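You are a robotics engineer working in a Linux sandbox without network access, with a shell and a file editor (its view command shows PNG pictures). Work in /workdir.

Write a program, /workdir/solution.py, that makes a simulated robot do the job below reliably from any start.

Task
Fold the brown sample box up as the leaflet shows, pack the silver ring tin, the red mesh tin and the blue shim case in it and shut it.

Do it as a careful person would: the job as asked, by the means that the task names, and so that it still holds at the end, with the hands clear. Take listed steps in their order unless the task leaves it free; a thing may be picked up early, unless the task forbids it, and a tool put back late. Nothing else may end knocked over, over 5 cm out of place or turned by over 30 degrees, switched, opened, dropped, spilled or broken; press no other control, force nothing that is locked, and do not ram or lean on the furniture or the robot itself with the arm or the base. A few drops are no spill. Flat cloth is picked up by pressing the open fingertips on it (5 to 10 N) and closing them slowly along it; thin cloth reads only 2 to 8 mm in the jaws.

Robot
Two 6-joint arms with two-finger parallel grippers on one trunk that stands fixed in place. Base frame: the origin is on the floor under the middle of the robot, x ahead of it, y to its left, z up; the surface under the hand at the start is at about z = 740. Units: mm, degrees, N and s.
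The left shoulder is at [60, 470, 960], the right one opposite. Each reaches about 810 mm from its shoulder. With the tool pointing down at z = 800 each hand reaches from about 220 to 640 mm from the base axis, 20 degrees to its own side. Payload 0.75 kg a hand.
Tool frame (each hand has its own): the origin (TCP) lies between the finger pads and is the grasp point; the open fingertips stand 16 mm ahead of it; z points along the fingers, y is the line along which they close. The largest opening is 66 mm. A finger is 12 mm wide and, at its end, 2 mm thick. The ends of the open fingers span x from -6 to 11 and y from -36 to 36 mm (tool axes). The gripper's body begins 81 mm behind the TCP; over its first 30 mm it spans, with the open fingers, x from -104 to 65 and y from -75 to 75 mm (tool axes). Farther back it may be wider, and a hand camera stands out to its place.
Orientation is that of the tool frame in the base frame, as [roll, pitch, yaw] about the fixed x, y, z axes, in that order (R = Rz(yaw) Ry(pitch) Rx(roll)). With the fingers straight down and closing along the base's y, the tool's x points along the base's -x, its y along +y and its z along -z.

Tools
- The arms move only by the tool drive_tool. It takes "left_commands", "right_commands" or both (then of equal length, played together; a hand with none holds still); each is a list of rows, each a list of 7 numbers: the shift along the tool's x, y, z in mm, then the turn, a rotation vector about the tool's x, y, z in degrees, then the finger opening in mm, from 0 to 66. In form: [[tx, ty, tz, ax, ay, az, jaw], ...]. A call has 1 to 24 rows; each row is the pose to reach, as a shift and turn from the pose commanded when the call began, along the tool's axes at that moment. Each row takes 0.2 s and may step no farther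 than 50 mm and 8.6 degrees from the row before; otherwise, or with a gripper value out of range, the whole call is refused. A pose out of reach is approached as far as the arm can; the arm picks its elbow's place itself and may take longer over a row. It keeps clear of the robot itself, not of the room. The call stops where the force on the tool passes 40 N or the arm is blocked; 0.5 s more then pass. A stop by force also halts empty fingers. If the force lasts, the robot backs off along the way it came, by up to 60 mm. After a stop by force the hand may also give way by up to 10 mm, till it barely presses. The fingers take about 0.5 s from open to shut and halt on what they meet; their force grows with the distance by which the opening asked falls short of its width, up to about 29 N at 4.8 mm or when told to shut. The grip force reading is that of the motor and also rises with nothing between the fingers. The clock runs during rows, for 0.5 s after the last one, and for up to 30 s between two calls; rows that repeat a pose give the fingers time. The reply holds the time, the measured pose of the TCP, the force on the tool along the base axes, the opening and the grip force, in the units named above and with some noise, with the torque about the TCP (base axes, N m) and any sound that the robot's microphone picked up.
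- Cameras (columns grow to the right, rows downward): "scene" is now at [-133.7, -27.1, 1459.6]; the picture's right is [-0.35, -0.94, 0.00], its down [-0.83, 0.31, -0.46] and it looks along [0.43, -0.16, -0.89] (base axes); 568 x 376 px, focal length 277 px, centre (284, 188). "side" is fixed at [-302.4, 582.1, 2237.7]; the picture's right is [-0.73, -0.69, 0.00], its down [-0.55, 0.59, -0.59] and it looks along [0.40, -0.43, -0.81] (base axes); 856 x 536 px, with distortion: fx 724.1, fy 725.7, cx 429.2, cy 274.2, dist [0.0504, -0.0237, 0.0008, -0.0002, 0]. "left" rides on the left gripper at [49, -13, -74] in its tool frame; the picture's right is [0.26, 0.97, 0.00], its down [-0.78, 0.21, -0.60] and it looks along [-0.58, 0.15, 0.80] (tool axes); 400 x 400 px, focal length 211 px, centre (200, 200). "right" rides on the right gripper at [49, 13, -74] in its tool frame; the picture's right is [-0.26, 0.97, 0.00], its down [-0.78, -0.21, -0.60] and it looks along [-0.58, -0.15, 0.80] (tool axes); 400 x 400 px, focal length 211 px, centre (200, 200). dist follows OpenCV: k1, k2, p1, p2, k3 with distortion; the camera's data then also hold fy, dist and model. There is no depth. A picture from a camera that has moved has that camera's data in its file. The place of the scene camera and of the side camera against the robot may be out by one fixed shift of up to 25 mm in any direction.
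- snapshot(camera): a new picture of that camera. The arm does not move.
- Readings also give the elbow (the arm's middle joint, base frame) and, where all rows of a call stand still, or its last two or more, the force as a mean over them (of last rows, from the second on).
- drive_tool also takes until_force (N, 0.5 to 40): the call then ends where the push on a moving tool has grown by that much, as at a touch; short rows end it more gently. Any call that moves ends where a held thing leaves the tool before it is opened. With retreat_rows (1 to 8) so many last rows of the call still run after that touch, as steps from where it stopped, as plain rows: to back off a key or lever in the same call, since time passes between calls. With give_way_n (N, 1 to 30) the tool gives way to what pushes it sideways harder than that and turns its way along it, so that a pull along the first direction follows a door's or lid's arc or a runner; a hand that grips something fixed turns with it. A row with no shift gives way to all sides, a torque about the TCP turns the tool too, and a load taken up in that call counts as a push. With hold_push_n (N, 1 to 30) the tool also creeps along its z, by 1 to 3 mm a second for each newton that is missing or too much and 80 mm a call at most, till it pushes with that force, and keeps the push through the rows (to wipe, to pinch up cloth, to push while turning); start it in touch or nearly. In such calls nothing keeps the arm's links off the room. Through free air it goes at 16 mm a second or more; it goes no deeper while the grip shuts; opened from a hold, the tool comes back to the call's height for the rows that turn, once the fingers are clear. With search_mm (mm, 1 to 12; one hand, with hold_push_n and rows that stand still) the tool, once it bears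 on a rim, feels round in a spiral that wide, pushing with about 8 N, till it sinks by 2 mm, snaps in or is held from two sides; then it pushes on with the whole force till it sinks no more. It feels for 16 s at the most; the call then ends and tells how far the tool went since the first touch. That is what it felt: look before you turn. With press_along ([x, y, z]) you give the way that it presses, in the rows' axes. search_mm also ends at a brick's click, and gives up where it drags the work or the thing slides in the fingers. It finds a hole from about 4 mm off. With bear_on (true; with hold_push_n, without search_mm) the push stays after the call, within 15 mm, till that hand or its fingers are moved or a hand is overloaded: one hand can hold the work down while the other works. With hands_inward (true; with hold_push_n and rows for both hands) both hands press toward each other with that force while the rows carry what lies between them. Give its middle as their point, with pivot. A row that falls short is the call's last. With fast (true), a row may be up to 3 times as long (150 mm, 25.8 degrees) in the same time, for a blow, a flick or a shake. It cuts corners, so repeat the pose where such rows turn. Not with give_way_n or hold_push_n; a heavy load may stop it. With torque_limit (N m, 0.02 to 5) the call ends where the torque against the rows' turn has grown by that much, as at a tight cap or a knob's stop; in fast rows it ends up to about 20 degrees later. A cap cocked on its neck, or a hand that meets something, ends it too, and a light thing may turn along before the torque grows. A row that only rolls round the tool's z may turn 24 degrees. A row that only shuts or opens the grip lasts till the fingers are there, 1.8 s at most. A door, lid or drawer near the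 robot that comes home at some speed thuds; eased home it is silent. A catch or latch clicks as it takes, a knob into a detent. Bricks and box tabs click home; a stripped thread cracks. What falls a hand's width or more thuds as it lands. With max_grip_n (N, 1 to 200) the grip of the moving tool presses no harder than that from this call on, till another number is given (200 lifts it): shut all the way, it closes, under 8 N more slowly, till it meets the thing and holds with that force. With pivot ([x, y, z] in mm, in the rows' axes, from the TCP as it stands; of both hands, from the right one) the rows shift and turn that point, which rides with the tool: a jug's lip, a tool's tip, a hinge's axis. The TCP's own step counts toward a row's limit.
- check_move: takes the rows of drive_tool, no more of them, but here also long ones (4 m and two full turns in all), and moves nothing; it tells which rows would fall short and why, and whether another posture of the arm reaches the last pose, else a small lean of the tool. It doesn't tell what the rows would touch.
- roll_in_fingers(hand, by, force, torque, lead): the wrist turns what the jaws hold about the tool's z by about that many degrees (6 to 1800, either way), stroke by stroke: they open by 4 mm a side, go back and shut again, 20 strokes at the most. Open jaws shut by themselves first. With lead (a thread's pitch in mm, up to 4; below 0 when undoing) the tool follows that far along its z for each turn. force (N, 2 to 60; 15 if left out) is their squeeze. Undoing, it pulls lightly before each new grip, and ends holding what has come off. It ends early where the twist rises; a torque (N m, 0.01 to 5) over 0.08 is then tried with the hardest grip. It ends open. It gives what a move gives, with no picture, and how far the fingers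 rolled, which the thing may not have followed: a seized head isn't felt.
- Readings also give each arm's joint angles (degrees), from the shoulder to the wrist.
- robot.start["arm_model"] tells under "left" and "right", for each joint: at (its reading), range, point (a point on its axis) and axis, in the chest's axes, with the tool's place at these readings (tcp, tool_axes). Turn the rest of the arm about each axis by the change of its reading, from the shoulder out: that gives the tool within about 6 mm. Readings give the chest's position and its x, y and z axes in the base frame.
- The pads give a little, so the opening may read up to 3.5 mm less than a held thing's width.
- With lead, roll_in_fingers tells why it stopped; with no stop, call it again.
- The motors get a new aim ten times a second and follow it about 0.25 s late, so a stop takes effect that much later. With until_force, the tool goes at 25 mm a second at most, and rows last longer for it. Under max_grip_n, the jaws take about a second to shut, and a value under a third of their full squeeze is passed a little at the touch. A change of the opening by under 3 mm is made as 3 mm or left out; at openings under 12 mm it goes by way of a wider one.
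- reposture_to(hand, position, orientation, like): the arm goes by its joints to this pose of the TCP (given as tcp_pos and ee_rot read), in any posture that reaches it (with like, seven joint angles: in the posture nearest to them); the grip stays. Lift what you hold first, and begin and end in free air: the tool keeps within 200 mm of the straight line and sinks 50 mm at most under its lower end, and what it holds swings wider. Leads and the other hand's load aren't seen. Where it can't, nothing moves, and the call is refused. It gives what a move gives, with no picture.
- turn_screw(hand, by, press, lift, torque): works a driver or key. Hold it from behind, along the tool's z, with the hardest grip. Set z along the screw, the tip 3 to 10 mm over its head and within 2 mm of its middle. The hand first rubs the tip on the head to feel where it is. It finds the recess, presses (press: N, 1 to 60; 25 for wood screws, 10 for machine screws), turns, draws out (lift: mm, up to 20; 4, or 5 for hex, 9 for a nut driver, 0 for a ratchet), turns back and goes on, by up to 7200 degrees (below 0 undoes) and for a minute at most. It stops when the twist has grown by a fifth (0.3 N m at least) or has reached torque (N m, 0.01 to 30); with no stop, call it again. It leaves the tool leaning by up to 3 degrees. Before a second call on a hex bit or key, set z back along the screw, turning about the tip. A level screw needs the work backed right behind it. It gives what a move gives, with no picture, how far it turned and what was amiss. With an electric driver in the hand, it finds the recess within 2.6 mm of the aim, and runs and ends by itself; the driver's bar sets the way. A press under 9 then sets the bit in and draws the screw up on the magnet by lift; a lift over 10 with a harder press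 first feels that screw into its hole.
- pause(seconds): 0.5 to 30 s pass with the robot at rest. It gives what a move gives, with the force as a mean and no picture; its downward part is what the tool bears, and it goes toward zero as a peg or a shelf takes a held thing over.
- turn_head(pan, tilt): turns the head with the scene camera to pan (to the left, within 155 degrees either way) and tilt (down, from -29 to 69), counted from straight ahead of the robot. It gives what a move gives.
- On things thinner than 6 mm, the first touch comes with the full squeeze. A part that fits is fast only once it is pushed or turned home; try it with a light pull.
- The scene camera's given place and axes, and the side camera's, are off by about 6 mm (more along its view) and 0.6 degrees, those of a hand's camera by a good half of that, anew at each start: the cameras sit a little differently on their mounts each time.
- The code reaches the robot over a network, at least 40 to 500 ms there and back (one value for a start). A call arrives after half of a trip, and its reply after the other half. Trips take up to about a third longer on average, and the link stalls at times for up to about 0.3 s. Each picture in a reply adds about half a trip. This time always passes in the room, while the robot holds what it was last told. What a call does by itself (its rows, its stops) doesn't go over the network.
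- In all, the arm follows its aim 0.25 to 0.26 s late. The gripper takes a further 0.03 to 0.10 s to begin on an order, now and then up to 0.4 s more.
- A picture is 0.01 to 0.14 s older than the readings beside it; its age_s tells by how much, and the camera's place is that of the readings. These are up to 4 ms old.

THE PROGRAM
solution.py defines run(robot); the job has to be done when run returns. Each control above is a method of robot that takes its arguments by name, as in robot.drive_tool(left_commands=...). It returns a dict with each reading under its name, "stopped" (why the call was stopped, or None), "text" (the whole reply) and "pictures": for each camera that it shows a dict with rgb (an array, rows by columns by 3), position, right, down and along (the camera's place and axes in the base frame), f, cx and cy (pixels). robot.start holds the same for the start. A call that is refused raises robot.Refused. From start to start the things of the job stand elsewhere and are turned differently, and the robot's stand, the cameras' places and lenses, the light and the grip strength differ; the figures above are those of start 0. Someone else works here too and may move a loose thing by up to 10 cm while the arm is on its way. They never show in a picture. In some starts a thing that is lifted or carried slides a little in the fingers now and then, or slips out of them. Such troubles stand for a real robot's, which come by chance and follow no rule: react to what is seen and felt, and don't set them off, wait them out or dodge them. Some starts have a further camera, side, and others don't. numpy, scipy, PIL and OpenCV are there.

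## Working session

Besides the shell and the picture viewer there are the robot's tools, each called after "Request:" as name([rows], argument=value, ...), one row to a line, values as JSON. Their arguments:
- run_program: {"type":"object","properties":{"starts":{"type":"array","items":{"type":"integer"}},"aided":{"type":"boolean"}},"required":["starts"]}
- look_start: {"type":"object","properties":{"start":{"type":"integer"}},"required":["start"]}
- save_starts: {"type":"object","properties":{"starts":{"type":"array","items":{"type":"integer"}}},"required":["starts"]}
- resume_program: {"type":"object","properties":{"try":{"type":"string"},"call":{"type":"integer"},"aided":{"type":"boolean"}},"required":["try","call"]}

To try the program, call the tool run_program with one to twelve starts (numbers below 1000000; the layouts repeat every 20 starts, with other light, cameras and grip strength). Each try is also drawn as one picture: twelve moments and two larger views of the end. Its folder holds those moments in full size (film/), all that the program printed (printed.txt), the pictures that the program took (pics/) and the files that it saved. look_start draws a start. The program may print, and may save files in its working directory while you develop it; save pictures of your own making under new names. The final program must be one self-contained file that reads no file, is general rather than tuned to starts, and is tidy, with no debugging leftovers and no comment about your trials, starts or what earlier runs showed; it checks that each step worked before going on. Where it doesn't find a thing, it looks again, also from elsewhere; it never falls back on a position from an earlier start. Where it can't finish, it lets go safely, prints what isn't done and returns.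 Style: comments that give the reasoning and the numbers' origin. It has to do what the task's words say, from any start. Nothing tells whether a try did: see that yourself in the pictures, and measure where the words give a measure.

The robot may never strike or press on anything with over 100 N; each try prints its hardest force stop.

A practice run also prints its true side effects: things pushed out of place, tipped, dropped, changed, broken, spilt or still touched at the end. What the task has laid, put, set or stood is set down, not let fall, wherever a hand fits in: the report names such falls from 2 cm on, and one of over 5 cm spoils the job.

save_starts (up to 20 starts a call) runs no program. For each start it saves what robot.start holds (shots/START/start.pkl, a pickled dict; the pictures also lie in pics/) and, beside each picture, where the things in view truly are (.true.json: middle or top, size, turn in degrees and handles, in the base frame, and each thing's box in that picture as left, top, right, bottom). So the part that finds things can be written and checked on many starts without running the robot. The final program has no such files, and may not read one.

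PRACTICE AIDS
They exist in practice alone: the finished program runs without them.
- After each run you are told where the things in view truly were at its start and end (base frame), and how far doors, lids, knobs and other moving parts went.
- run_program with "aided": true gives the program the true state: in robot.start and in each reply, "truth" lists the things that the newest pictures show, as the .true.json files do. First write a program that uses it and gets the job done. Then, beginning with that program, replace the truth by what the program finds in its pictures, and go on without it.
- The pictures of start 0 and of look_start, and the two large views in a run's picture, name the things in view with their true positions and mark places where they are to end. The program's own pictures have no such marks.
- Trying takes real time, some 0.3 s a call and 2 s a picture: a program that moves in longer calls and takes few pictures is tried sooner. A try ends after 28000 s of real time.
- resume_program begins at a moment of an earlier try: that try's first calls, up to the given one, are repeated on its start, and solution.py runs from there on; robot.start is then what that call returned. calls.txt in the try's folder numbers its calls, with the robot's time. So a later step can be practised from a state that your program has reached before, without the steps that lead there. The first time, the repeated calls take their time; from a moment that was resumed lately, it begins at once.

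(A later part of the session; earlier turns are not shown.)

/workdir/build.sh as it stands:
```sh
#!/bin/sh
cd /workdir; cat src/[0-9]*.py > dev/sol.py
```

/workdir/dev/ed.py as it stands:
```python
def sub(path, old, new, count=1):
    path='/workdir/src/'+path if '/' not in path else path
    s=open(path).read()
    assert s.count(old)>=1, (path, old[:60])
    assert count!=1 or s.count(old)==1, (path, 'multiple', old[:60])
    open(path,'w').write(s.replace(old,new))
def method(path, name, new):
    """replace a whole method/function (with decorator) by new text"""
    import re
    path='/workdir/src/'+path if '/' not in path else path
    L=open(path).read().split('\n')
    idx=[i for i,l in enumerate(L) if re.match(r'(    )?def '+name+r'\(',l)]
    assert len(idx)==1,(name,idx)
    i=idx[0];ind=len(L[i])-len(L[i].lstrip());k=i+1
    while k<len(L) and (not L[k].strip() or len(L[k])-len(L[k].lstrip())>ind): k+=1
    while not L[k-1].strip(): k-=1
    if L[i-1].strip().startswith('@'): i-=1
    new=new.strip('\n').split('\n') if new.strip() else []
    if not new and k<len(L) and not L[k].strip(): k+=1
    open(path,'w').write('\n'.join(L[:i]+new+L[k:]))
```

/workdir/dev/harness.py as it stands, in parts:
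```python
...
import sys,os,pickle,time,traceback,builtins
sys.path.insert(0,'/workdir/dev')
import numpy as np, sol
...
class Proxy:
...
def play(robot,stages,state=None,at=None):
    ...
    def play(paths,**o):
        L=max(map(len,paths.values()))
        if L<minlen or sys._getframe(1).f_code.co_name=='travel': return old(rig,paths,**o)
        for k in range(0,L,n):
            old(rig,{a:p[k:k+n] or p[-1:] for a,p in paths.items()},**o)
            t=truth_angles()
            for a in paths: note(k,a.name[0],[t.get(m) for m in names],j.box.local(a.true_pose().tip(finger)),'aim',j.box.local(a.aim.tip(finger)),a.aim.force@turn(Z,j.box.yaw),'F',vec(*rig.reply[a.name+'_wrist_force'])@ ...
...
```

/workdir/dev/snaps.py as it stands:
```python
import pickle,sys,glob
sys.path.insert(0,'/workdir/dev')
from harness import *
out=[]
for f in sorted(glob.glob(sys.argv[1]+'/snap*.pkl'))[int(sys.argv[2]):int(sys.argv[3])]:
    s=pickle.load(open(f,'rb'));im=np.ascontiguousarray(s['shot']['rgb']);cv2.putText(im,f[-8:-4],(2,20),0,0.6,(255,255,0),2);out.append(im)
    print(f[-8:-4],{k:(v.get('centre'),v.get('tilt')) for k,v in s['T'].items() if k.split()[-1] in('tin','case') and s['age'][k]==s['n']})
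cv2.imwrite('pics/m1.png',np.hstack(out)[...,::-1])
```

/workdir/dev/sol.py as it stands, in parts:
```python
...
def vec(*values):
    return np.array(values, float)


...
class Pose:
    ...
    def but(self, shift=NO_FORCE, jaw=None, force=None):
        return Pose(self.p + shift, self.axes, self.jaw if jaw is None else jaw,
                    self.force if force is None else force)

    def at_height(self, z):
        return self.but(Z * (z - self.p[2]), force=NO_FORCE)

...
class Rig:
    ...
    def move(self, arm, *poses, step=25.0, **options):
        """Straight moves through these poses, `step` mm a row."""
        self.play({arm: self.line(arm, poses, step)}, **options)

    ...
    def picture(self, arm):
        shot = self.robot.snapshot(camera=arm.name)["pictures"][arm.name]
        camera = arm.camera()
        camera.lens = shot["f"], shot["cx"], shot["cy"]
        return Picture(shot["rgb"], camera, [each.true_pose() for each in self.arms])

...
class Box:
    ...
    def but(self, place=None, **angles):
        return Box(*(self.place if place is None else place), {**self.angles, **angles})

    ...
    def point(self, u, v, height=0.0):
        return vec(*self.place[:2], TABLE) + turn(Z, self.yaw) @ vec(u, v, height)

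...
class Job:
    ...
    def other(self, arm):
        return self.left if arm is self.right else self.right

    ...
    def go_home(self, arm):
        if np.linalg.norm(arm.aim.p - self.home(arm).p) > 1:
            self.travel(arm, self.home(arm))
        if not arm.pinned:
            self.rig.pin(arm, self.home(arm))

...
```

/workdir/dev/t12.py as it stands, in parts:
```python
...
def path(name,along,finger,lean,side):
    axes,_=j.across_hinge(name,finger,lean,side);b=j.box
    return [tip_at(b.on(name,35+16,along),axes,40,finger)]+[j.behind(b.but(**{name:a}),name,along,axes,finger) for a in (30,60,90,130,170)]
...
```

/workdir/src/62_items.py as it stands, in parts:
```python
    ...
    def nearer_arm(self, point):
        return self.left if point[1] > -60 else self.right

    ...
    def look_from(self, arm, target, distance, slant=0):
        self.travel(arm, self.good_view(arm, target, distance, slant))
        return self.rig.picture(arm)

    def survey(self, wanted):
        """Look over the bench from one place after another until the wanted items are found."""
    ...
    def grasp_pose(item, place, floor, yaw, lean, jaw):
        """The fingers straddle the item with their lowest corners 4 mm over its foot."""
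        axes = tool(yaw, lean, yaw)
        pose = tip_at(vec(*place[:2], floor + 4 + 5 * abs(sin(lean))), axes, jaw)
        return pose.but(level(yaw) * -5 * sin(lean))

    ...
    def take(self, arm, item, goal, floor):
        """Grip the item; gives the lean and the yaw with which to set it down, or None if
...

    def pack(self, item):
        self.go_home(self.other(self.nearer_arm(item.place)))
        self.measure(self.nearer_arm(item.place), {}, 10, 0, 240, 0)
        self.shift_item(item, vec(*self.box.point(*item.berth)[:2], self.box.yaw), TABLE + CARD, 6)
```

View /workdir/pics/m1.png

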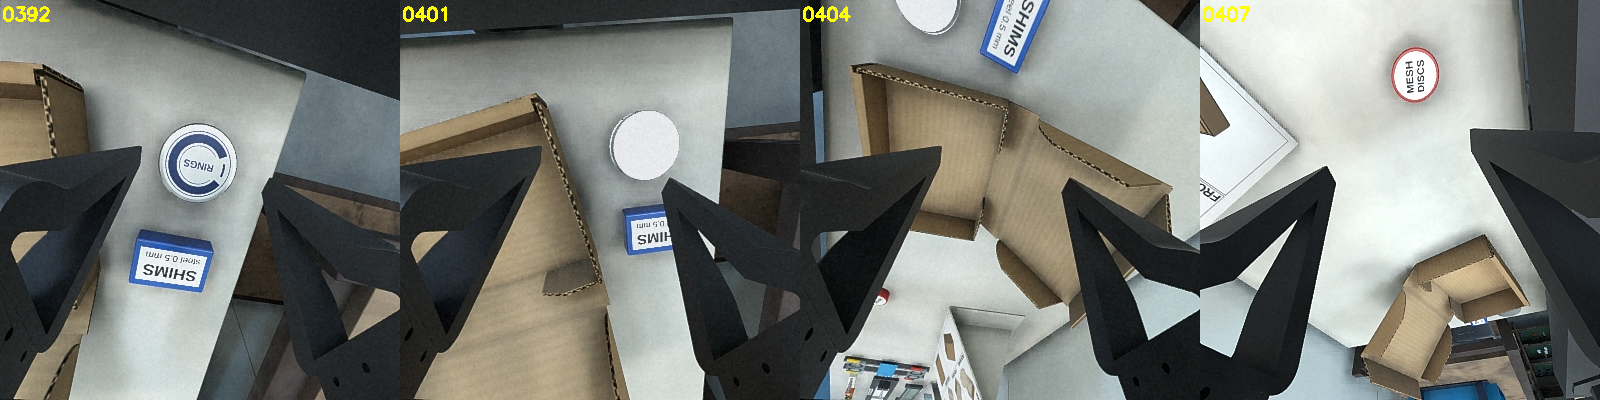

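```bash
cd /workdir && cat > /tmp/e.py <<'E'
import sys,re; sys.path.insert(0,'/workdir/dev')
from ed import *
sub('62_items.py','''    def pack(self, item):
''','''    def pack(self, item):
        if item.place is None:
            self.survey([item])
''')
E
python3 /tmp/e.py; ./build.sh; cat > solution.py <<'E'
import sys; sys.path.insert(0,'/workdir/dev')
from harness import *
def tumble(j):
    for it,v in ((j.mesh,-108),(j.case,112),(j.ring,70)):
        arm=j.nearer_arm(it.place);j.go_home(j.other(arm));goal=vec(*j.box.point(*it.berth)[:2],j.box.yaw)
        lean,yaw=j.take(arm,it,goal,743)
        p=j.grasp_pose(it,vec(*j.box.point(-10 if it.round else 20,v)[:2],0),795,yaw,lean,0)
        j.rig.move(arm,arm.aim.at_height(p.p[2]),p,p,p);j.rig.move(arm,*[p.but(jaw=66)]*5);it.place=None
        j.rig.move(arm,arm.aim.but(35*Z));j.rig.picture(arm)
        j.look_from(arm,j.box.point(0,v),260);j.go_home(arm)
def run(robot):
    play(robot,[tumble],'/workdir/runs/063_start19/state_s13.pkl')
E
```

```text
(no output)
```

Request:
resume_program(try="runs/063_start19", call=388, aided=true)

```text
start 19: the program ran to its end; ended at 1262 s after 39 calls; force stops 0; side effects: mesh tin was dropped, not set down; red mesh tin was let fall 6 cm into its place; picture: runs/065_start19/film.png
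truly, at the start (base frame, mm): brown sample box middle [379.0, -114.0, 741.0], turned -92.0 degrees; silver ring tin middle [316.0, 52.0, 749.0], turned -119.0 degrees; brown sample box inside top [381.0, -114.0, 743.0], turned -92.0 degrees; red mesh tin middle [270.0, -371.0, 749.0], turned -110.0 degrees; blue shim case middle [537.0, 42.0, 749.0], turned -113.0 degrees; brown sample box left front ear middle [291.0, 3.0, 741.0], turned to -0.0 degrees (shut 90.0, open 0.0); brown sample box left side middle [384.0, -1.0, 741.0], turned to 0.0 degrees (shut 90.0, open 0.0); brown sample box right back ear middle [464.0, -230.0, 741.0], turned to 0.0 degrees (shut 90.0, open 0.0); brown sample box right side middle [374.0, -227.0, 741.0], turned to 0.0 degrees (shut 90.0, open 0.0); brown sample box front wall middle [288.0, -110.0, 741.0], turned to -0.0 degrees (shut 90.0, open 0.0); brown sample box wall top middle [264.0, -109.0, 741.0], turned to -0.0 degrees (shut 90.0, open 0.0); brown sample box inner wall middle [239.0, -108.0, 741.0], turned to 0.0 degrees (shut 90.0, open 0.0); sample box leaflet middle [555.0, -554.0, 873.0], turned -80.0 degrees; brown sample box right front ear middle [282.0, -223.0, 741.0], turned to -0.0 degrees (shut 90.0, open 0.0); brown sample box right lid wing middle [554.0, -224.0, 741.0], turned to 0.0 degrees (shut 90.0, open 0.0); brown sample box left back ear middle [474.0, -5.0, 741.0], turned to 0.0 degrees (shut 90.0, open 0.0)
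truly, at the end (base frame, mm): brown sample box middle [308.0, -23.0, 741.0], turned -78.0 degrees; silver ring tin middle [277.0, 64.0, 793.0], turned -134.0 degrees; brown sample box inside top [309.0, -23.0, 743.0], turned -78.0 degrees; red mesh tin middle [324.0, -187.0, 749.0], turned 60.0 degrees; blue shim case middle [301.0, 113.0, 749.0], turned -78.0 degrees; brown sample box left lid wing middle [422.0, 89.0, 830.0], turned to 93.5 degrees (shut 90.0, open 0.0); brown sample box left side middle [289.0, 67.0, 763.0], turned to 89.4 degrees (shut 90.0, open 0.0); brown sample box left back ear middle [360.0, 57.0, 763.0], turned to 85.6 degrees (shut 90.0, open 0.0); brown sample box right side middle [327.0, -113.0, 763.0], turned to 89.7 degrees (shut 90.0, open 0.0); brown sample box lid flap middle [488.0, 15.0, 879.0], turned to 64.5 degrees (shut 90.0, open 0.0); brown sample box lid middle [449.0, 7.0, 817.0], turned to 0.3 degrees (shut 90.0, open 0.0); brown sample box wall top middle [243.0, -37.0, 785.0], turned to 89.6 degrees (shut 90.0, open 0.0); brown sample box back wall middle [390.0, -6.0, 757.0], turned to 44.7 degrees (shut 90.0, open 0.0); brown sample box inner wall middle [247.0, -36.0, 763.0], turned to 89.5 degrees (shut 90.0, open 0.0); brown sample box front wall middle [240.0, -37.0, 763.0], turned to 89.3 degrees (shut 90.0, open 0.0); brown sample box right back ear middle [387.0, -75.0, 763.0], turned to 86.9 degrees (shut 90.0, open 0.0)
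truly, parts that move: brown sample box left front ear turns from 90 (shut) to 0 (open) degrees: -0 at the start, -0 to 89.5 on the way, 89.5 at the end; brown sample box left side turns from 90 (shut) to 0 (open) degrees: 0 at the start, 0 to 89.4 on the way, 89.4 at the end; brown sample box right back ear turns from 90 (shut) to 0 (open) degrees: 0 at the start, 0 to 86.9 on the way, 86.9 at the end; brown sample box right side turns from 90 (shut) to 0 (open) degrees: 0 at the start, 0 to 89.7 on the way, 89.7 at the end; brown sample box front wall turns from 90 (shut) to 0 (open) degrees: -0 at the start, -0 to 89.3 on the way, 89.3 at the end; brown sample box wall top turns from 90 (shut) to 0 (open) degrees: -0 at the start, -0 to 89.6 on the way, 89.6 at the end; brown sample box inner wall turns from 90 (shut) to 0 (open) degrees: 0 at the start, 0 to 89.5 on the way, 89.5 at the end; brown sample box right front ear turns from 90 (shut) to 0 (open) degrees: -0 at the start, -0 to 89.5 on the way, 89.5 at the end
```

```bash
cd /workdir && cut -c1-150 runs/065_start19/log.txt | tail -4; sed -i "s/cv2.imwrite('pics\/m1.png',np.hstack(out)\[...,::-1\])/out+=[0*out[0]]*(-len(out)%4 if len(out)>4 else 0);cv2.imwrite('pics\/m1.png',np.vstack([np.hstack(out[i:i+4]) for i in range(0,len(out),4)])[...,::-1])/" dev/snaps.py; python3 dev/snaps.py runs/065_start19 1 9
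```

```text
[416] hover silver ring tin (20, 0, -45) [-0.5  0.5  0. ] 0.87
[419] at grasp l tip [-26.  167.8   6.8] err [-0.6 -1.2  1.1] F [-2.4  4.7  3.6] jaw 66.0 T[304, -13, 741] 12 t0 back=45 flap=64 front=89 inner=90 lbe
[420] gripped l tip [-25.3 166.5   6.4] err [ 0.1 -2.5  0.6] F [-2.   5.3  2.4] jaw 53.1 T[305, -13, 741] 12 t0 back=45 flap=64 front=89 inner=90 lbe=
[427] === saved tumble call 427 t 1262.3 T[308, -23, 741] 12 t0 back=45 flap=64 front=89 inner=90 lbe=86 lfe=90? ls=89 lw=94 rbe=87 rfe=90? rs=90 rw=9
0399 {'silver ring tin': ([245.0, 157.0, 749.0], 0), 'red mesh tin': ([324.0, -187.0, 749.0], 180), 'blue shim case': ([326.0, 155.0, 749.0], 0)}
0401 {'silver ring tin': ([245.0, 157.0, 749.0], 0), 'red mesh tin': ([324.0, -187.0, 749.0], 180), 'blue shim case': ([326.0, 155.0, 749.0], 0)}
0404 {'silver ring tin': ([245.0, 157.0, 749.0], 0), 'red mesh tin': ([324.0, -187.0, 749.0], 180), 'blue shim case': ([326.0, 155.0, 749.0], 0)}
0411 {'silver ring tin': ([245.0, 157.0, 749.0], 0), 'red mesh tin': ([324.0, -187.0, 749.0], 180), 'blue shim case': ([301.0, 108.0, 771.0], 61)}
0413 {'silver ring tin': ([245.0, 157.0, 749.0], 0), 'red mesh tin': ([324.0, -187.0, 749.0], 180), 'blue shim case': ([301.0, 108.0, 771.0], 61)}
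0416 {'silver ring tin': ([245.0, 157.0, 749.0], 0), 'red mesh tin': ([324.0, -187.0, 749.0], 180), 'blue shim case': ([301.0, 108.0, 771.0], 61)}
0424 {'silver ring tin': ([277.0, 64.0, 793.0], 1), 'red mesh tin': ([324.0, -187.0, 749.0], 180), 'blue shim case': ([301.0, 113.0, 749.0], 0)}
0426 {'silver ring tin': ([277.0, 64.0, 793.0], 1), 'red mesh tin': ([324.0, -187.0, 749.0], 180), 'blue shim case': ([301.0, 113.0, 749.0], 0)}
```

View /workdir/pics/m1.png

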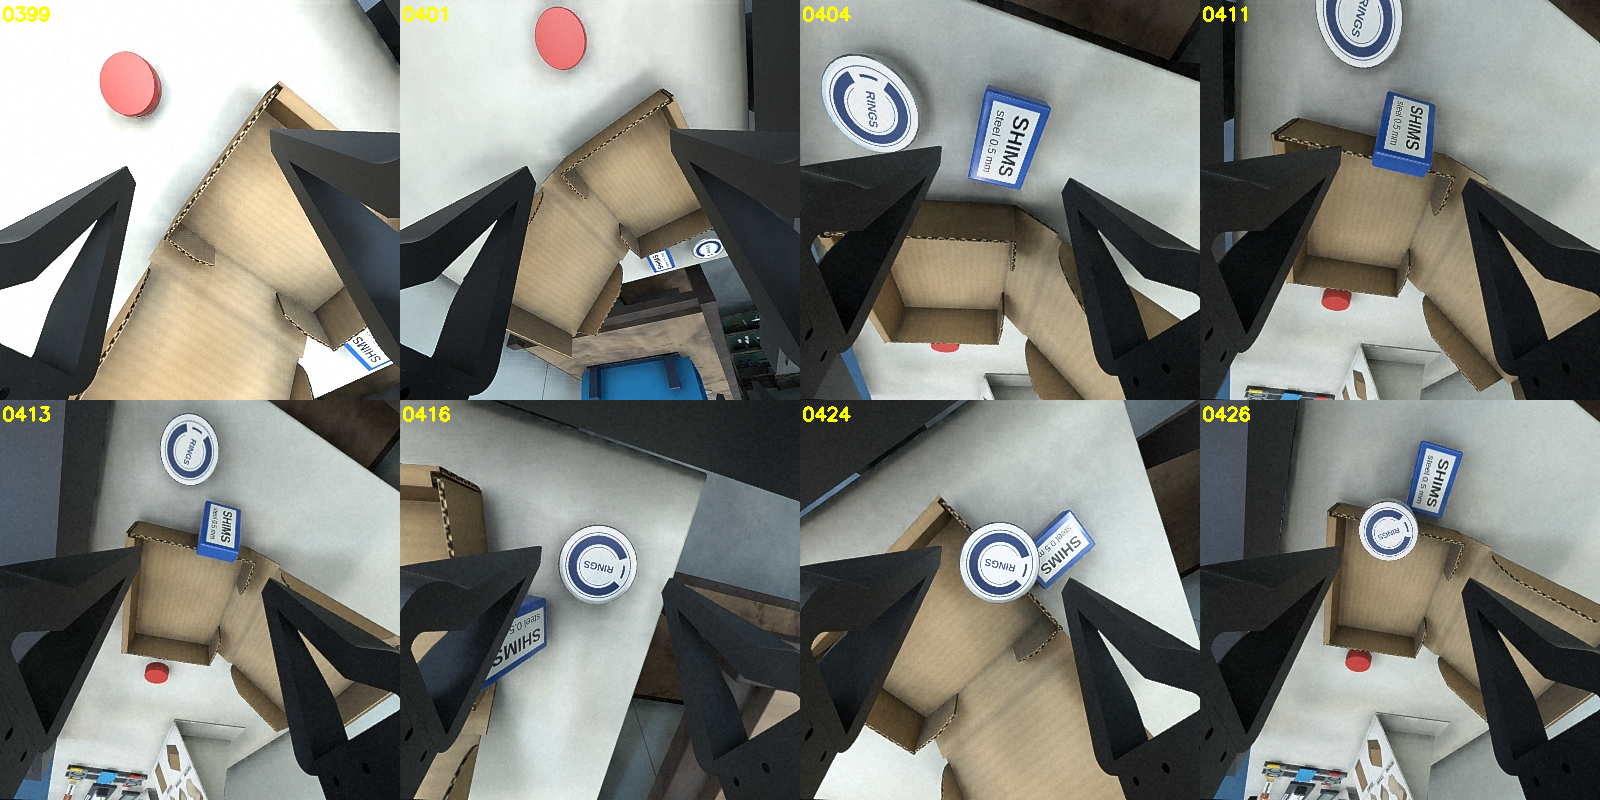

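```bash
cd /workdir && ls && cat build.sh && wc -l src/*.py && cat solution.py
```

```text
backup
build.sh
dev
geo0.py
lg.sh
mont.py
pics
runs
shots
sm.sh
solution.py
src
start0
#!/bin/sh
cd /workdir; cat src/[0-9]*.py > dev/sol.py
    96 src/10_geometry.py
   335 src/20_arm.py
   170 src/30_box.py
   301 src/40_vision.py
    93 src/50_items.py
   201 src/60_job.py
   229 src/62_items.py
   108 src/64_hold.py
   305 src/66_fold.py
   249 src/68_lid.py
    25 src/69_main.py
  2112 total
import sys; sys.path.insert(0,'/workdir/dev')
from harness import *
def tumble(j):
    for it,v in ((j.mesh,-108),(j.case,112),(j.ring,70)):
        arm=j.nearer_arm(it.place);j.go_home(j.other(arm));goal=vec(*j.box.point(*it.berth)[:2],j.box.yaw)
        lean,yaw=j.take(arm,it,goal,743)
        p=j.grasp_pose(it,vec(*j.box.point(-10 if it.round else 20,v)[:2],0),795,yaw,lean,0)
        j.rig.move(arm,arm.aim.at_height(p.p[2]),p,p,p);j.rig.move(arm,*[p.but(jaw=66)]*5);it.place=None
        j.rig.move(arm,arm.aim.but(35*Z));j.rig.picture(arm)
        j.look_from(arm,j.box.point(0,v),260);j.go_home(arm)
def run(robot):
    play(robot,[tumble],'/workdir/runs/063_start19/state_s13.pkl')
```

```bash
cd /workdir && cat src/10_geometry.py src/20_arm.py
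```

```text
import re
import sys
from contextlib import suppress
from functools import partial
from itertools import product

import cv2
import numpy as np
from scipy.ndimage import map_coordinates
from scipy.spatial import cKDTree
from scipy.spatial.distance import cdist
from scipy.spatial.transform import Rotation


class Trouble(Exception):
    """A step could not be done or did not take."""


class Stopped(Trouble):
    """The robot ended a move early."""


# ---------------------------------------------------------------- geometry

def vec(*values):
    return np.array(values, float)


X, Y, Z = np.eye(3)
NO_FORCE = np.zeros(3)


def unit(v):
    return v / np.linalg.norm(v, axis=-1, keepdims=True)


def cos(degrees):
    return np.cos(np.radians(degrees))


def sin(degrees):
    return np.sin(np.radians(degrees))


def wrap(angle, period=360.0):
    return (angle + period / 2) % period - period / 2


def turn(axis, degrees):
    """Rotation matrix about a unit axis."""
    x, y, z = axis
    k = np.array([[0, -z, y], [z, 0, -x], [-y, x, 0]])
    return np.eye(3) + sin(degrees) * k + (1 - cos(degrees)) * k @ k


def from_rotvec(degrees):
    return Rotation.from_rotvec(degrees, degrees=True).as_matrix()


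def to_rotvec(matrix):
    return Rotation.from_matrix(matrix).as_rotvec(degrees=True)


def heading(v):
    return np.degrees(np.arctan2(v[1], v[0]))


def level(direction):
    """Horizontal unit vector with this heading."""
    return vec(cos(direction), sin(direction), 0)


def tool(yaw, lean=0.0, toward=0.0):
    """Fingers down, the camera looking along heading `yaw`; then the wrist is
    leant over by `lean` toward the heading `toward`."""
    return turn(level(toward + 90), lean) @ turn(Z, yaw) @ np.diag([-1.0, 1.0, -1.0])


def fork_axes(along, across):
    """Tool axes with the fingers pointing `along` and closing as nearly as may be `across`."""
    x = unit(np.cross(across, along))
    return np.stack([x, np.cross(along, x), along], 1)


def gauss_newton(residuals, start, rounds, weights=None):
    """Small least-squares solver; also gives the information matrix."""
    x = np.array(start, float)
    for _ in range(rounds):
        error = residuals(x)
        slope = np.array([(residuals(x + 1e-3 * d) - error) / 1e-3 for d in np.eye(len(x))]).T
        w = np.ones(len(error)) if weights is None else weights(error)
        information = slope.T @ (slope * w[:, None])
        x -= np.linalg.solve(information, slope.T @ (w * error))
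    return x, information


# ---------------------------------------------------------------- the arms

# Link lengths and the upper arm's crank angle, from the robot's arm model.
UPPER_ARM, FOREARM, HAND, CRANK = 305.9, 300.0, 199.8, 11.31
TIP = 16.0          # the fingertips stand this far ahead of the TCP
TIP_X = 3.5         # middle of the 10 mm wide fingertip, along the tool's x
OPEN = 66.0
BENCH_END = 226.0   # y of the bench's left end, to which the places in the room are referred
# The joints are springs with friction. Stiffness (N m/rad), the lag that
# friction causes (degrees) and the sag (degrees per N m of weight) were
# identified from commanded against read joint angles.
STIFFNESS = vec(75, 265, 227, 78, 37, 10.4)
FRICTION_LAG = vec(0.24, 0.62, 0.46, 0.1, 0.08, 0.21)
SAG = vec(0, 0.147, 0.157, 0.3, 0.3, 0)


class Pose:
    """Where a hand is to be: TCP, axes, finger opening and the force it is to exert."""

    def __init__(self, p, axes, jaw=OPEN, force=NO_FORCE):
        self.p, self.axes, self.jaw, self.force = np.array(p, float), axes, jaw, force

    def but(self, shift=NO_FORCE, jaw=None, force=None):
        return Pose(self.p + shift, self.axes, self.jaw if jaw is None else jaw,
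                    self.force if force is None else force)

    def at_height(self, z):
        return self.but(Z * (z - self.p[2]), force=NO_FORCE)

    def tip(self, finger=0):
        return self.p + self.axes @ vec(TIP_X, finger * self.jaw / 2, TIP)


def tip_at(point, axes, jaw=OPEN, finger=0, force=NO_FORCE):
    """Pose that puts a fingertip (+1 or -1 along the tool's y; 0: midway) on a point."""
    return Pose(point - axes @ vec(TIP_X, finger * jaw / 2, TIP), axes, jaw, force)


class Arm:
    """Kinematics, calibration and command bookkeeping of one arm."""

    def __init__(self, name):
        self.name = name
        self.side = 1 if name == "left" else -1
        self.shoulder = vec(60, 470 * self.side, 960)
        self.offset = np.zeros(6)       # true minus read joint angles
        self.mount = np.zeros(6)        # the camera's shift and turn on its mount
        self.going = np.zeros(6)        # which way each joint last moved
        self.trim = np.zeros(6)         # correction learnt from the readings
        self.aim = self.joints = self.commanded = self.read = self.opening = None
        self.aside = 0.0                # how far the bench's left end lies beyond BENCH_END
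        self.pinned = False             # whether the commanded pose is known exactly

    def forward(self, q):
        """TCP, tool axes and each joint's (point, axis)."""
        waist = turn(Z, q[0])
        elbow = self.shoulder + UPPER_ARM * waist @ vec(sin(q[1] + CRANK), 0, cos(q[1] + CRANK))
        fore = waist @ turn(Y, q[1] + q[2] - 90)
        wrist = elbow + FOREARM * fore[:, 0]
        rolled = fore @ turn(X, q[3])
        hand = rolled @ turn(Y, q[4]) @ turn(X, q[5])
        axes = np.stack([-hand[:, 2], hand[:, 1], hand[:, 0]], 1)
        links = [(self.shoulder, Z), (self.shoulder, waist[:, 1]), (elbow, waist[:, 1]),
                 (wrist, fore[:, 0]), (wrist, rolled[:, 1]), (wrist, hand[:, 0])]
        return wrist + HAND * axes[:, 2], axes, links

    def inverse(self, p, axes):
        w = p - HAND * axes[:, 2] - self.shoulder
        d = min(np.linalg.norm(w), UPPER_ARM + FOREARM - 1e-6)
        rise = np.degrees(np.arctan2(w[2], np.hypot(w[0], w[1])))
        upper, lower = (np.degrees(np.arccos((a * a + d * d - b * b) / (2 * a * d)))
                        for a, b in ((UPPER_ARM, FOREARM), (FOREARM, UPPER_ARM)))
        shoulder, slope = 90 - rise - upper - CRANK, lower - rise
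        fore = turn(Z, heading(w)) @ turn(Y, slope)
        z = fore.T @ axes[:, 2]
        roll, pitch = heading([-z[2], z[1]]), np.degrees(np.arccos(np.clip(z[0], -1, 1)))
        x = (fore @ turn(X, roll) @ turn(Y, pitch)).T @ axes[:, 0]
        return vec(heading(w), shoulder, slope + 90 - shoulder, roll, pitch, heading([-x[2], x[1]]))

    def bulk(self, pose):
        """Points over the hand and the forearm."""
        links = self.forward(self.inverse(pose.p, pose.axes))[2]
        middle = np.linspace(links[2][0], links[3][0], 10)
        return np.vstack([hand_points(pose)] + [middle + 32 * side for side in (X, -X, Y, -Y, Z, -Z)])

    def room(self, pose):
        """Margin to the room. The robot guards its base plate by its own readings, so
        the hand has to keep off that both where it is and where it is read to be."""
        read = Pose(*self.forward(self.reading_for(pose))[:2], pose.jaw)
        bulk = self.bulk(pose)
        return min(room_margin(bulk - self.aside * Y), plate_margin(bulk), plate_margin(hand_points(read)) - 5)

    def weight_torque(self, q):
        """Torque of the links' weight on each joint (N m)."""
        _, axes, links = self.forward(q)
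        elbow, wrist = links[2][0], links[3][0]
        masses = ((self.shoulder + 0.7 * (elbow - self.shoulder), 0.8, 2),
                  (elbow + 0.55 * (wrist - elbow), 0.73, 3), (wrist + 120 * axes[:, 2], 0.85, 6))
        torque = np.zeros(6)
        for centre, kg, borne_by in masses:
            for j, (point, axis) in enumerate(links[:borne_by]):
                lever = (centre - point) / 1000
                torque[j] += 9.81 * kg * (lever[0] * axis[1] - lever[1] * axis[0])
        return torque

    def reading_for(self, pose):
        """The joint readings at which the hand truly has this pose."""
        return self.inverse(pose.p, pose.axes) - self.offset

    def spare(self, pose):
        """Degrees left to the nearest joint limit, stretched elbow or straight wrist."""
        q = self.reading_for(pose)
        return min(68 - q[1], q[2] - 36, 172 - q[2], 150 - abs(q[3]), q[4] - 8, 122 - q[4], 168 - abs(q[5]))

    def aloft(self, pose, height):
        """The pose raised to this height, or as far toward it as the arm reaches."""
        raised = (pose.at_height(z) for z in np.arange(height, pose.p[2], -12))
        return next((p for p in raised if self.spare(p) > min(self.spare(pose) - 1, -1)), pose)

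    def true_pose(self, read=None, offset=None):
        read = self.read if read is None else read
        offset = self.offset if offset is None else offset
        p, axes, _ = self.forward(read + offset)
        return Pose(p, axes, self.opening)

    def command_for(self, pose):
        """Next command: leads the aim by the sag, the friction's lag and the spring
        travel that the wanted force needs."""
        q = self.reading_for(pose)
        self.going = np.clip(self.going + (q - self.joints) / 0.15, -1, 1)
        self.trim = self.trim * np.exp(-np.abs(q - self.joints).max() / 12)
        self.joints = q
        tip = pose.tip()
        push = [np.cross(axis, tip - point) @ pose.force / 1000 for point, axis in self.forward(q)[2]]
        lead = -SAG * self.weight_torque(q) + FRICTION_LAG * self.going + np.degrees(push / STIFFNESS)
        return self.forward(q + lead + self.trim)[:2]

    def between(self, start, end, step):
        """Evenly spaced poses on the straight way to `end`, within the limits of a row."""
        spin = to_rotvec(start.axes.T @ end.axes)
        swing = np.abs(self.reading_for(end) - self.reading_for(start)).max()
        count = 1 + int(max(np.linalg.norm(end.p - start.p) / step, np.linalg.norm(spin) / 6.5, swing / 12,
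                            np.linalg.norm(end.force - start.force) / 3))
        return [Pose(start.p + (end.p - start.p) * f, start.axes @ from_rotvec(spin * f), end.jaw,
                     start.force + (end.force - start.force) * f) for f in np.arange(1, count + 1) / count]

    def swing(self, start, end):
        """Poses along the way by the joints, which never winds the wrist the wrong way round."""
        a, b = (self.inverse(pose.p, pose.axes) for pose in (start, end))
        count = 1 + int(max(np.abs(b - a).max() / 5, np.linalg.norm(end.p - start.p) / 30))
        return [Pose(*self.forward(a + (b - a) * f)[:2], end.jaw) for f in np.arange(1, count + 1) / count]

    def camera(self, pose=None, mount=None):
        """The hand camera for a true tool pose; its nominal mount is the task's."""
        pose = self.true_pose() if pose is None else pose
        mount = self.mount if mount is None else mount
        s = self.side
        axes = np.array([[0.2562 * s, -0.7757, -0.5769], [0.9666, 0.2056 * s, 0.1526 * s], [0, -0.5968, 0.8024]])
        return Camera(pose.p + pose.axes @ (vec(48.7, -12.8 * s, -73.8) + mount[:3]),
                      pose.axes @ from_rotvec(mount[3:]) @ axes)


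def finger_points(pose, fingers=(1, -1)):
    """Points along the four edges of the tapering fingers, which toe in by 5 degrees."""
    back = np.r_[0:40:2.0, 40:85:8.0]
    edges = [np.stack([x + flare * back, s * (pose.jaw / 2 + y + taper * back), TIP - back], 1)
             for s in fingers for x, flare in ((-1.6, -0.34), (8.5, 0.2)) for y, taper in ((0, 0.09), (2, 0.38))]
    return pose.p + np.vstack(edges) @ pose.axes.T


# Rail, the bracket on one side of it, the camera on the other, and the wrist (tool axes).
BODY = np.vstack([np.stack(np.meshgrid(*[np.linspace(a, b, 2 + int((b - a) / 18)) for a, b in block]), -1).reshape(-1, 3)
                  for block in (((-35, 30), (-75, 75), (-115, -81)), ((-104, -35), (-25, 25), (-135, -81)),
                                ((35, 65), (-28, 28), (-100, -70)), ((-35, 35), (-35, 35), (-225, -115)))])


def hand_points(pose):
    return np.vstack([finger_points(pose), pose.p + BODY @ pose.axes.T])


def gap(points, others):
    return cKDTree(points).query(others)[0].min()


def clearance(tree, points):
    return tree.query(points, distance_upper_bound=60)[0].min()


def plate_margin(points):
    """How far these points keep off the robot's own base plate, which overhangs the bench."""
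    return np.maximum(points[:, 0] - 178, points[:, 2] - 845).min()


def room_margin(points):
    """How far these points keep off the higher cart at the bench's left end, the wall, and
    the corner where the leaflet leans (as surveyed with that end at BENCH_END)."""
    x, y, z = points.T
    cart = np.max([BENCH_END + 17 - y, z - 815, 285 - x], 0)
    foot = x - 0.3 * (z - TABLE)
    leaflet = np.max([y + 290, 0.9 * (y + 540 - 0.5 * foot), 405 - foot, z - 1005], 0)
    return np.min([cart, leaflet, 740 - x])


class Rig:
    """Both arms on the robot: turns true poses into drive_tool rows."""

    def __init__(self, robot):
        self.robot = robot
        self.left, self.right = self.arms = Arm("left"), Arm("right")
        self.clicks = 0
        self.take(robot.start)
        for arm in self.arms:
            self.restart(arm)

    def take(self, reply):
        self.reply = reply
        self.clicks += (reply.get("heard") or "").count("click")
        for arm in self.arms:
            axes = Rotation.from_euler("xyz", reply[arm.name + "_ee_rot"], degrees=True).as_matrix()
            arm.read = arm.inverse(vec(*reply[arm.name + "_tcp_pos"]), axes)
            arm.opening = reply[arm.name + "_opening"]

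    def restart(self, arm):
        """After a stop both arms go slack where they are: each is then commanded to its
        measured pose, plus the lead that keeps it from sagging."""
        jaw = arm.opening if arm.aim is None else arm.aim.jaw
        arm.aim, arm.pinned = arm.true_pose().but(jaw=min(jaw, OPEN)), False
        arm.joints, arm.commanded = arm.read, arm.forward(arm.read - SAG * arm.weight_torque(arm.read))[:2]

    def pin(self, arm, pose):
        """Go to a pose given outright, so that the commanded pose is known exactly."""
        p, axes = arm.command_for(pose)
        angles = Rotation.from_matrix(axes).as_euler("xyz", degrees=True)
        with suppress(self.robot.Refused):
            self.take(self.robot.reposture_to(hand=arm.name, position=p.tolist(), orientation=angles.tolist(),
                                              like=self.reply[arm.name + "_joint angles"]))
            arm.aim, arm.commanded, arm.pinned = pose.but(jaw=arm.aim.jaw), (p, axes), True

    def play(self, paths, resumes=5, **options):
        """Play one pose a row, for one or both arms. The robot also stops when card that it
        took to be held slides between the fingers; up to `resumes` times the move then goes on."""
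        for arm, path in paths.items():
            if min(map(arm.spare, path)) < min(-4, arm.spare(arm.aim) - 2):
                raise Trouble(f"a pose is out of the {arm.name} arm's reach")
        length = max(map(len, paths.values()))
        paths = {arm: path + path[-1:] * (length - len(path)) for arm, path in paths.items()}
        for first in range(0, length, 24):
            before = {arm: dict(vars(arm)) for arm in paths}
            rows = {arm.name + "_commands": self.rows(arm, path[first:first + 24]) for arm, path in paths.items()}
            try:
                self.take(self.robot.drive_tool(**rows, **options))
            except self.robot.Refused as refusal:
                for arm, state in before.items():
                    vars(arm).update(state)
                raise Trouble(f"the robot refused a move: {refusal}") from refusal
            for arm in paths:
                if f"{arm.name} hand out of reach" in self.reply["text"]:
                    self.restart(arm)
            if self.reply["stopped"]:
                waiting = {arm: arm.aim for arm in self.arms if arm not in paths}
                for arm in self.arms:
                    self.restart(arm)
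                slid = re.search(r"row (\d+).*left the tool", self.reply["stopped"])
                if not (slid and resumes):
                    raise Stopped(self.reply["stopped"])
                for arm, pose in waiting.items():
                    self.move(arm, pose)
                k = min(first + int(slid[1]), length) - 1
                return self.play({arm: arm.between(arm.aim, path[k], 10) + path[k + 1:] for arm, path in paths.items()},
                                 resumes - 1, **options)

    @staticmethod
    def rows(arm, path):
        rows, (p0, axes0) = [], arm.commanded
        for arm.aim in path:
            p, axes = arm.commanded = arm.command_for(arm.aim)
            rows.append([*(axes0.T @ (p - p0)).tolist(), *to_rotvec(axes0.T @ axes).tolist(),
                         float(np.clip(arm.aim.jaw, 0, OPEN))])
        return rows

    @staticmethod
    def line(arm, poses, step, start=None):
        path, last = [], start or arm.aim
        for pose in poses:
            path += arm.between(last, pose, step)
            last = pose
        return path

    def move(self, arm, *poses, step=25.0, **options):
        """Straight moves through these poses, `step` mm a row."""
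        self.play({arm: self.line(arm, poses, step)}, **options)

    def settle(self, arm, tolerance=1.2):
        """In free air: correct the command if the readings show the hand off its aim. A joint
        that fell short is led farther; one that ran past is turned round against its friction."""
        for _ in range(2):
            if np.linalg.norm(arm.true_pose().tip() - arm.aim.but(jaw=arm.opening).tip()) < tolerance:
                return
            error = arm.joints - arm.read
            error[np.abs(error) < 0.1] = 0
            arm.trim = arm.trim + np.where(error * arm.going > 0, 0.7 * error, 0) * (1, 1, 1, 0.4, 1, 0.4)
            arm.going = np.where(error != 0, np.sign(error), arm.going)
            self.play({arm: [arm.aim] * 2})

    def home_in(self, arm, tolerance=1.5):
        """Against a springy load: lead the joints by what they fall short of their aim."""
        for _ in range(2):
            if np.linalg.norm(arm.true_pose().tip() - arm.aim.but(jaw=arm.opening).tip()) < tolerance:
                return
            arm.trim = arm.trim + np.clip(0.8 * (arm.joints - arm.read), -1, 1) * (1, 1, 1, 0.4, 1, 0)
            self.play({arm: [arm.aim] * 2})

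    def lean_in(self, arm, way, tolerance=2.0):
        """Push a little harder, and again, for as long as the hand falls short along `way`."""
        for _ in range(6):
            short = arm.aim.but(jaw=arm.opening).tip() - arm.true_pose().tip()
            if short @ way < tolerance:
                return
            self.play({arm: [arm.aim.but(force=arm.aim.force + 1.2 * unit(short))] * 2})

    def pause(self, seconds):
        self.take(self.robot.pause(seconds=seconds))

    def picture(self, arm):
        shot = self.robot.snapshot(camera=arm.name)["pictures"][arm.name]
        camera = arm.camera()
        camera.lens = shot["f"], shot["cx"], shot["cy"]
        return Picture(shot["rgb"], camera, [each.true_pose() for each in self.arms])

    def overview(self):
        shot = self.robot.snapshot(camera="scene")["pictures"]["scene"]
        axes = np.stack([shot["right"], shot["down"], shot["along"]], 1)
        return Picture(shot["rgb"], Camera(vec(*shot["position"]), axes, (shot["f"], shot["cx"], shot["cy"])))
```

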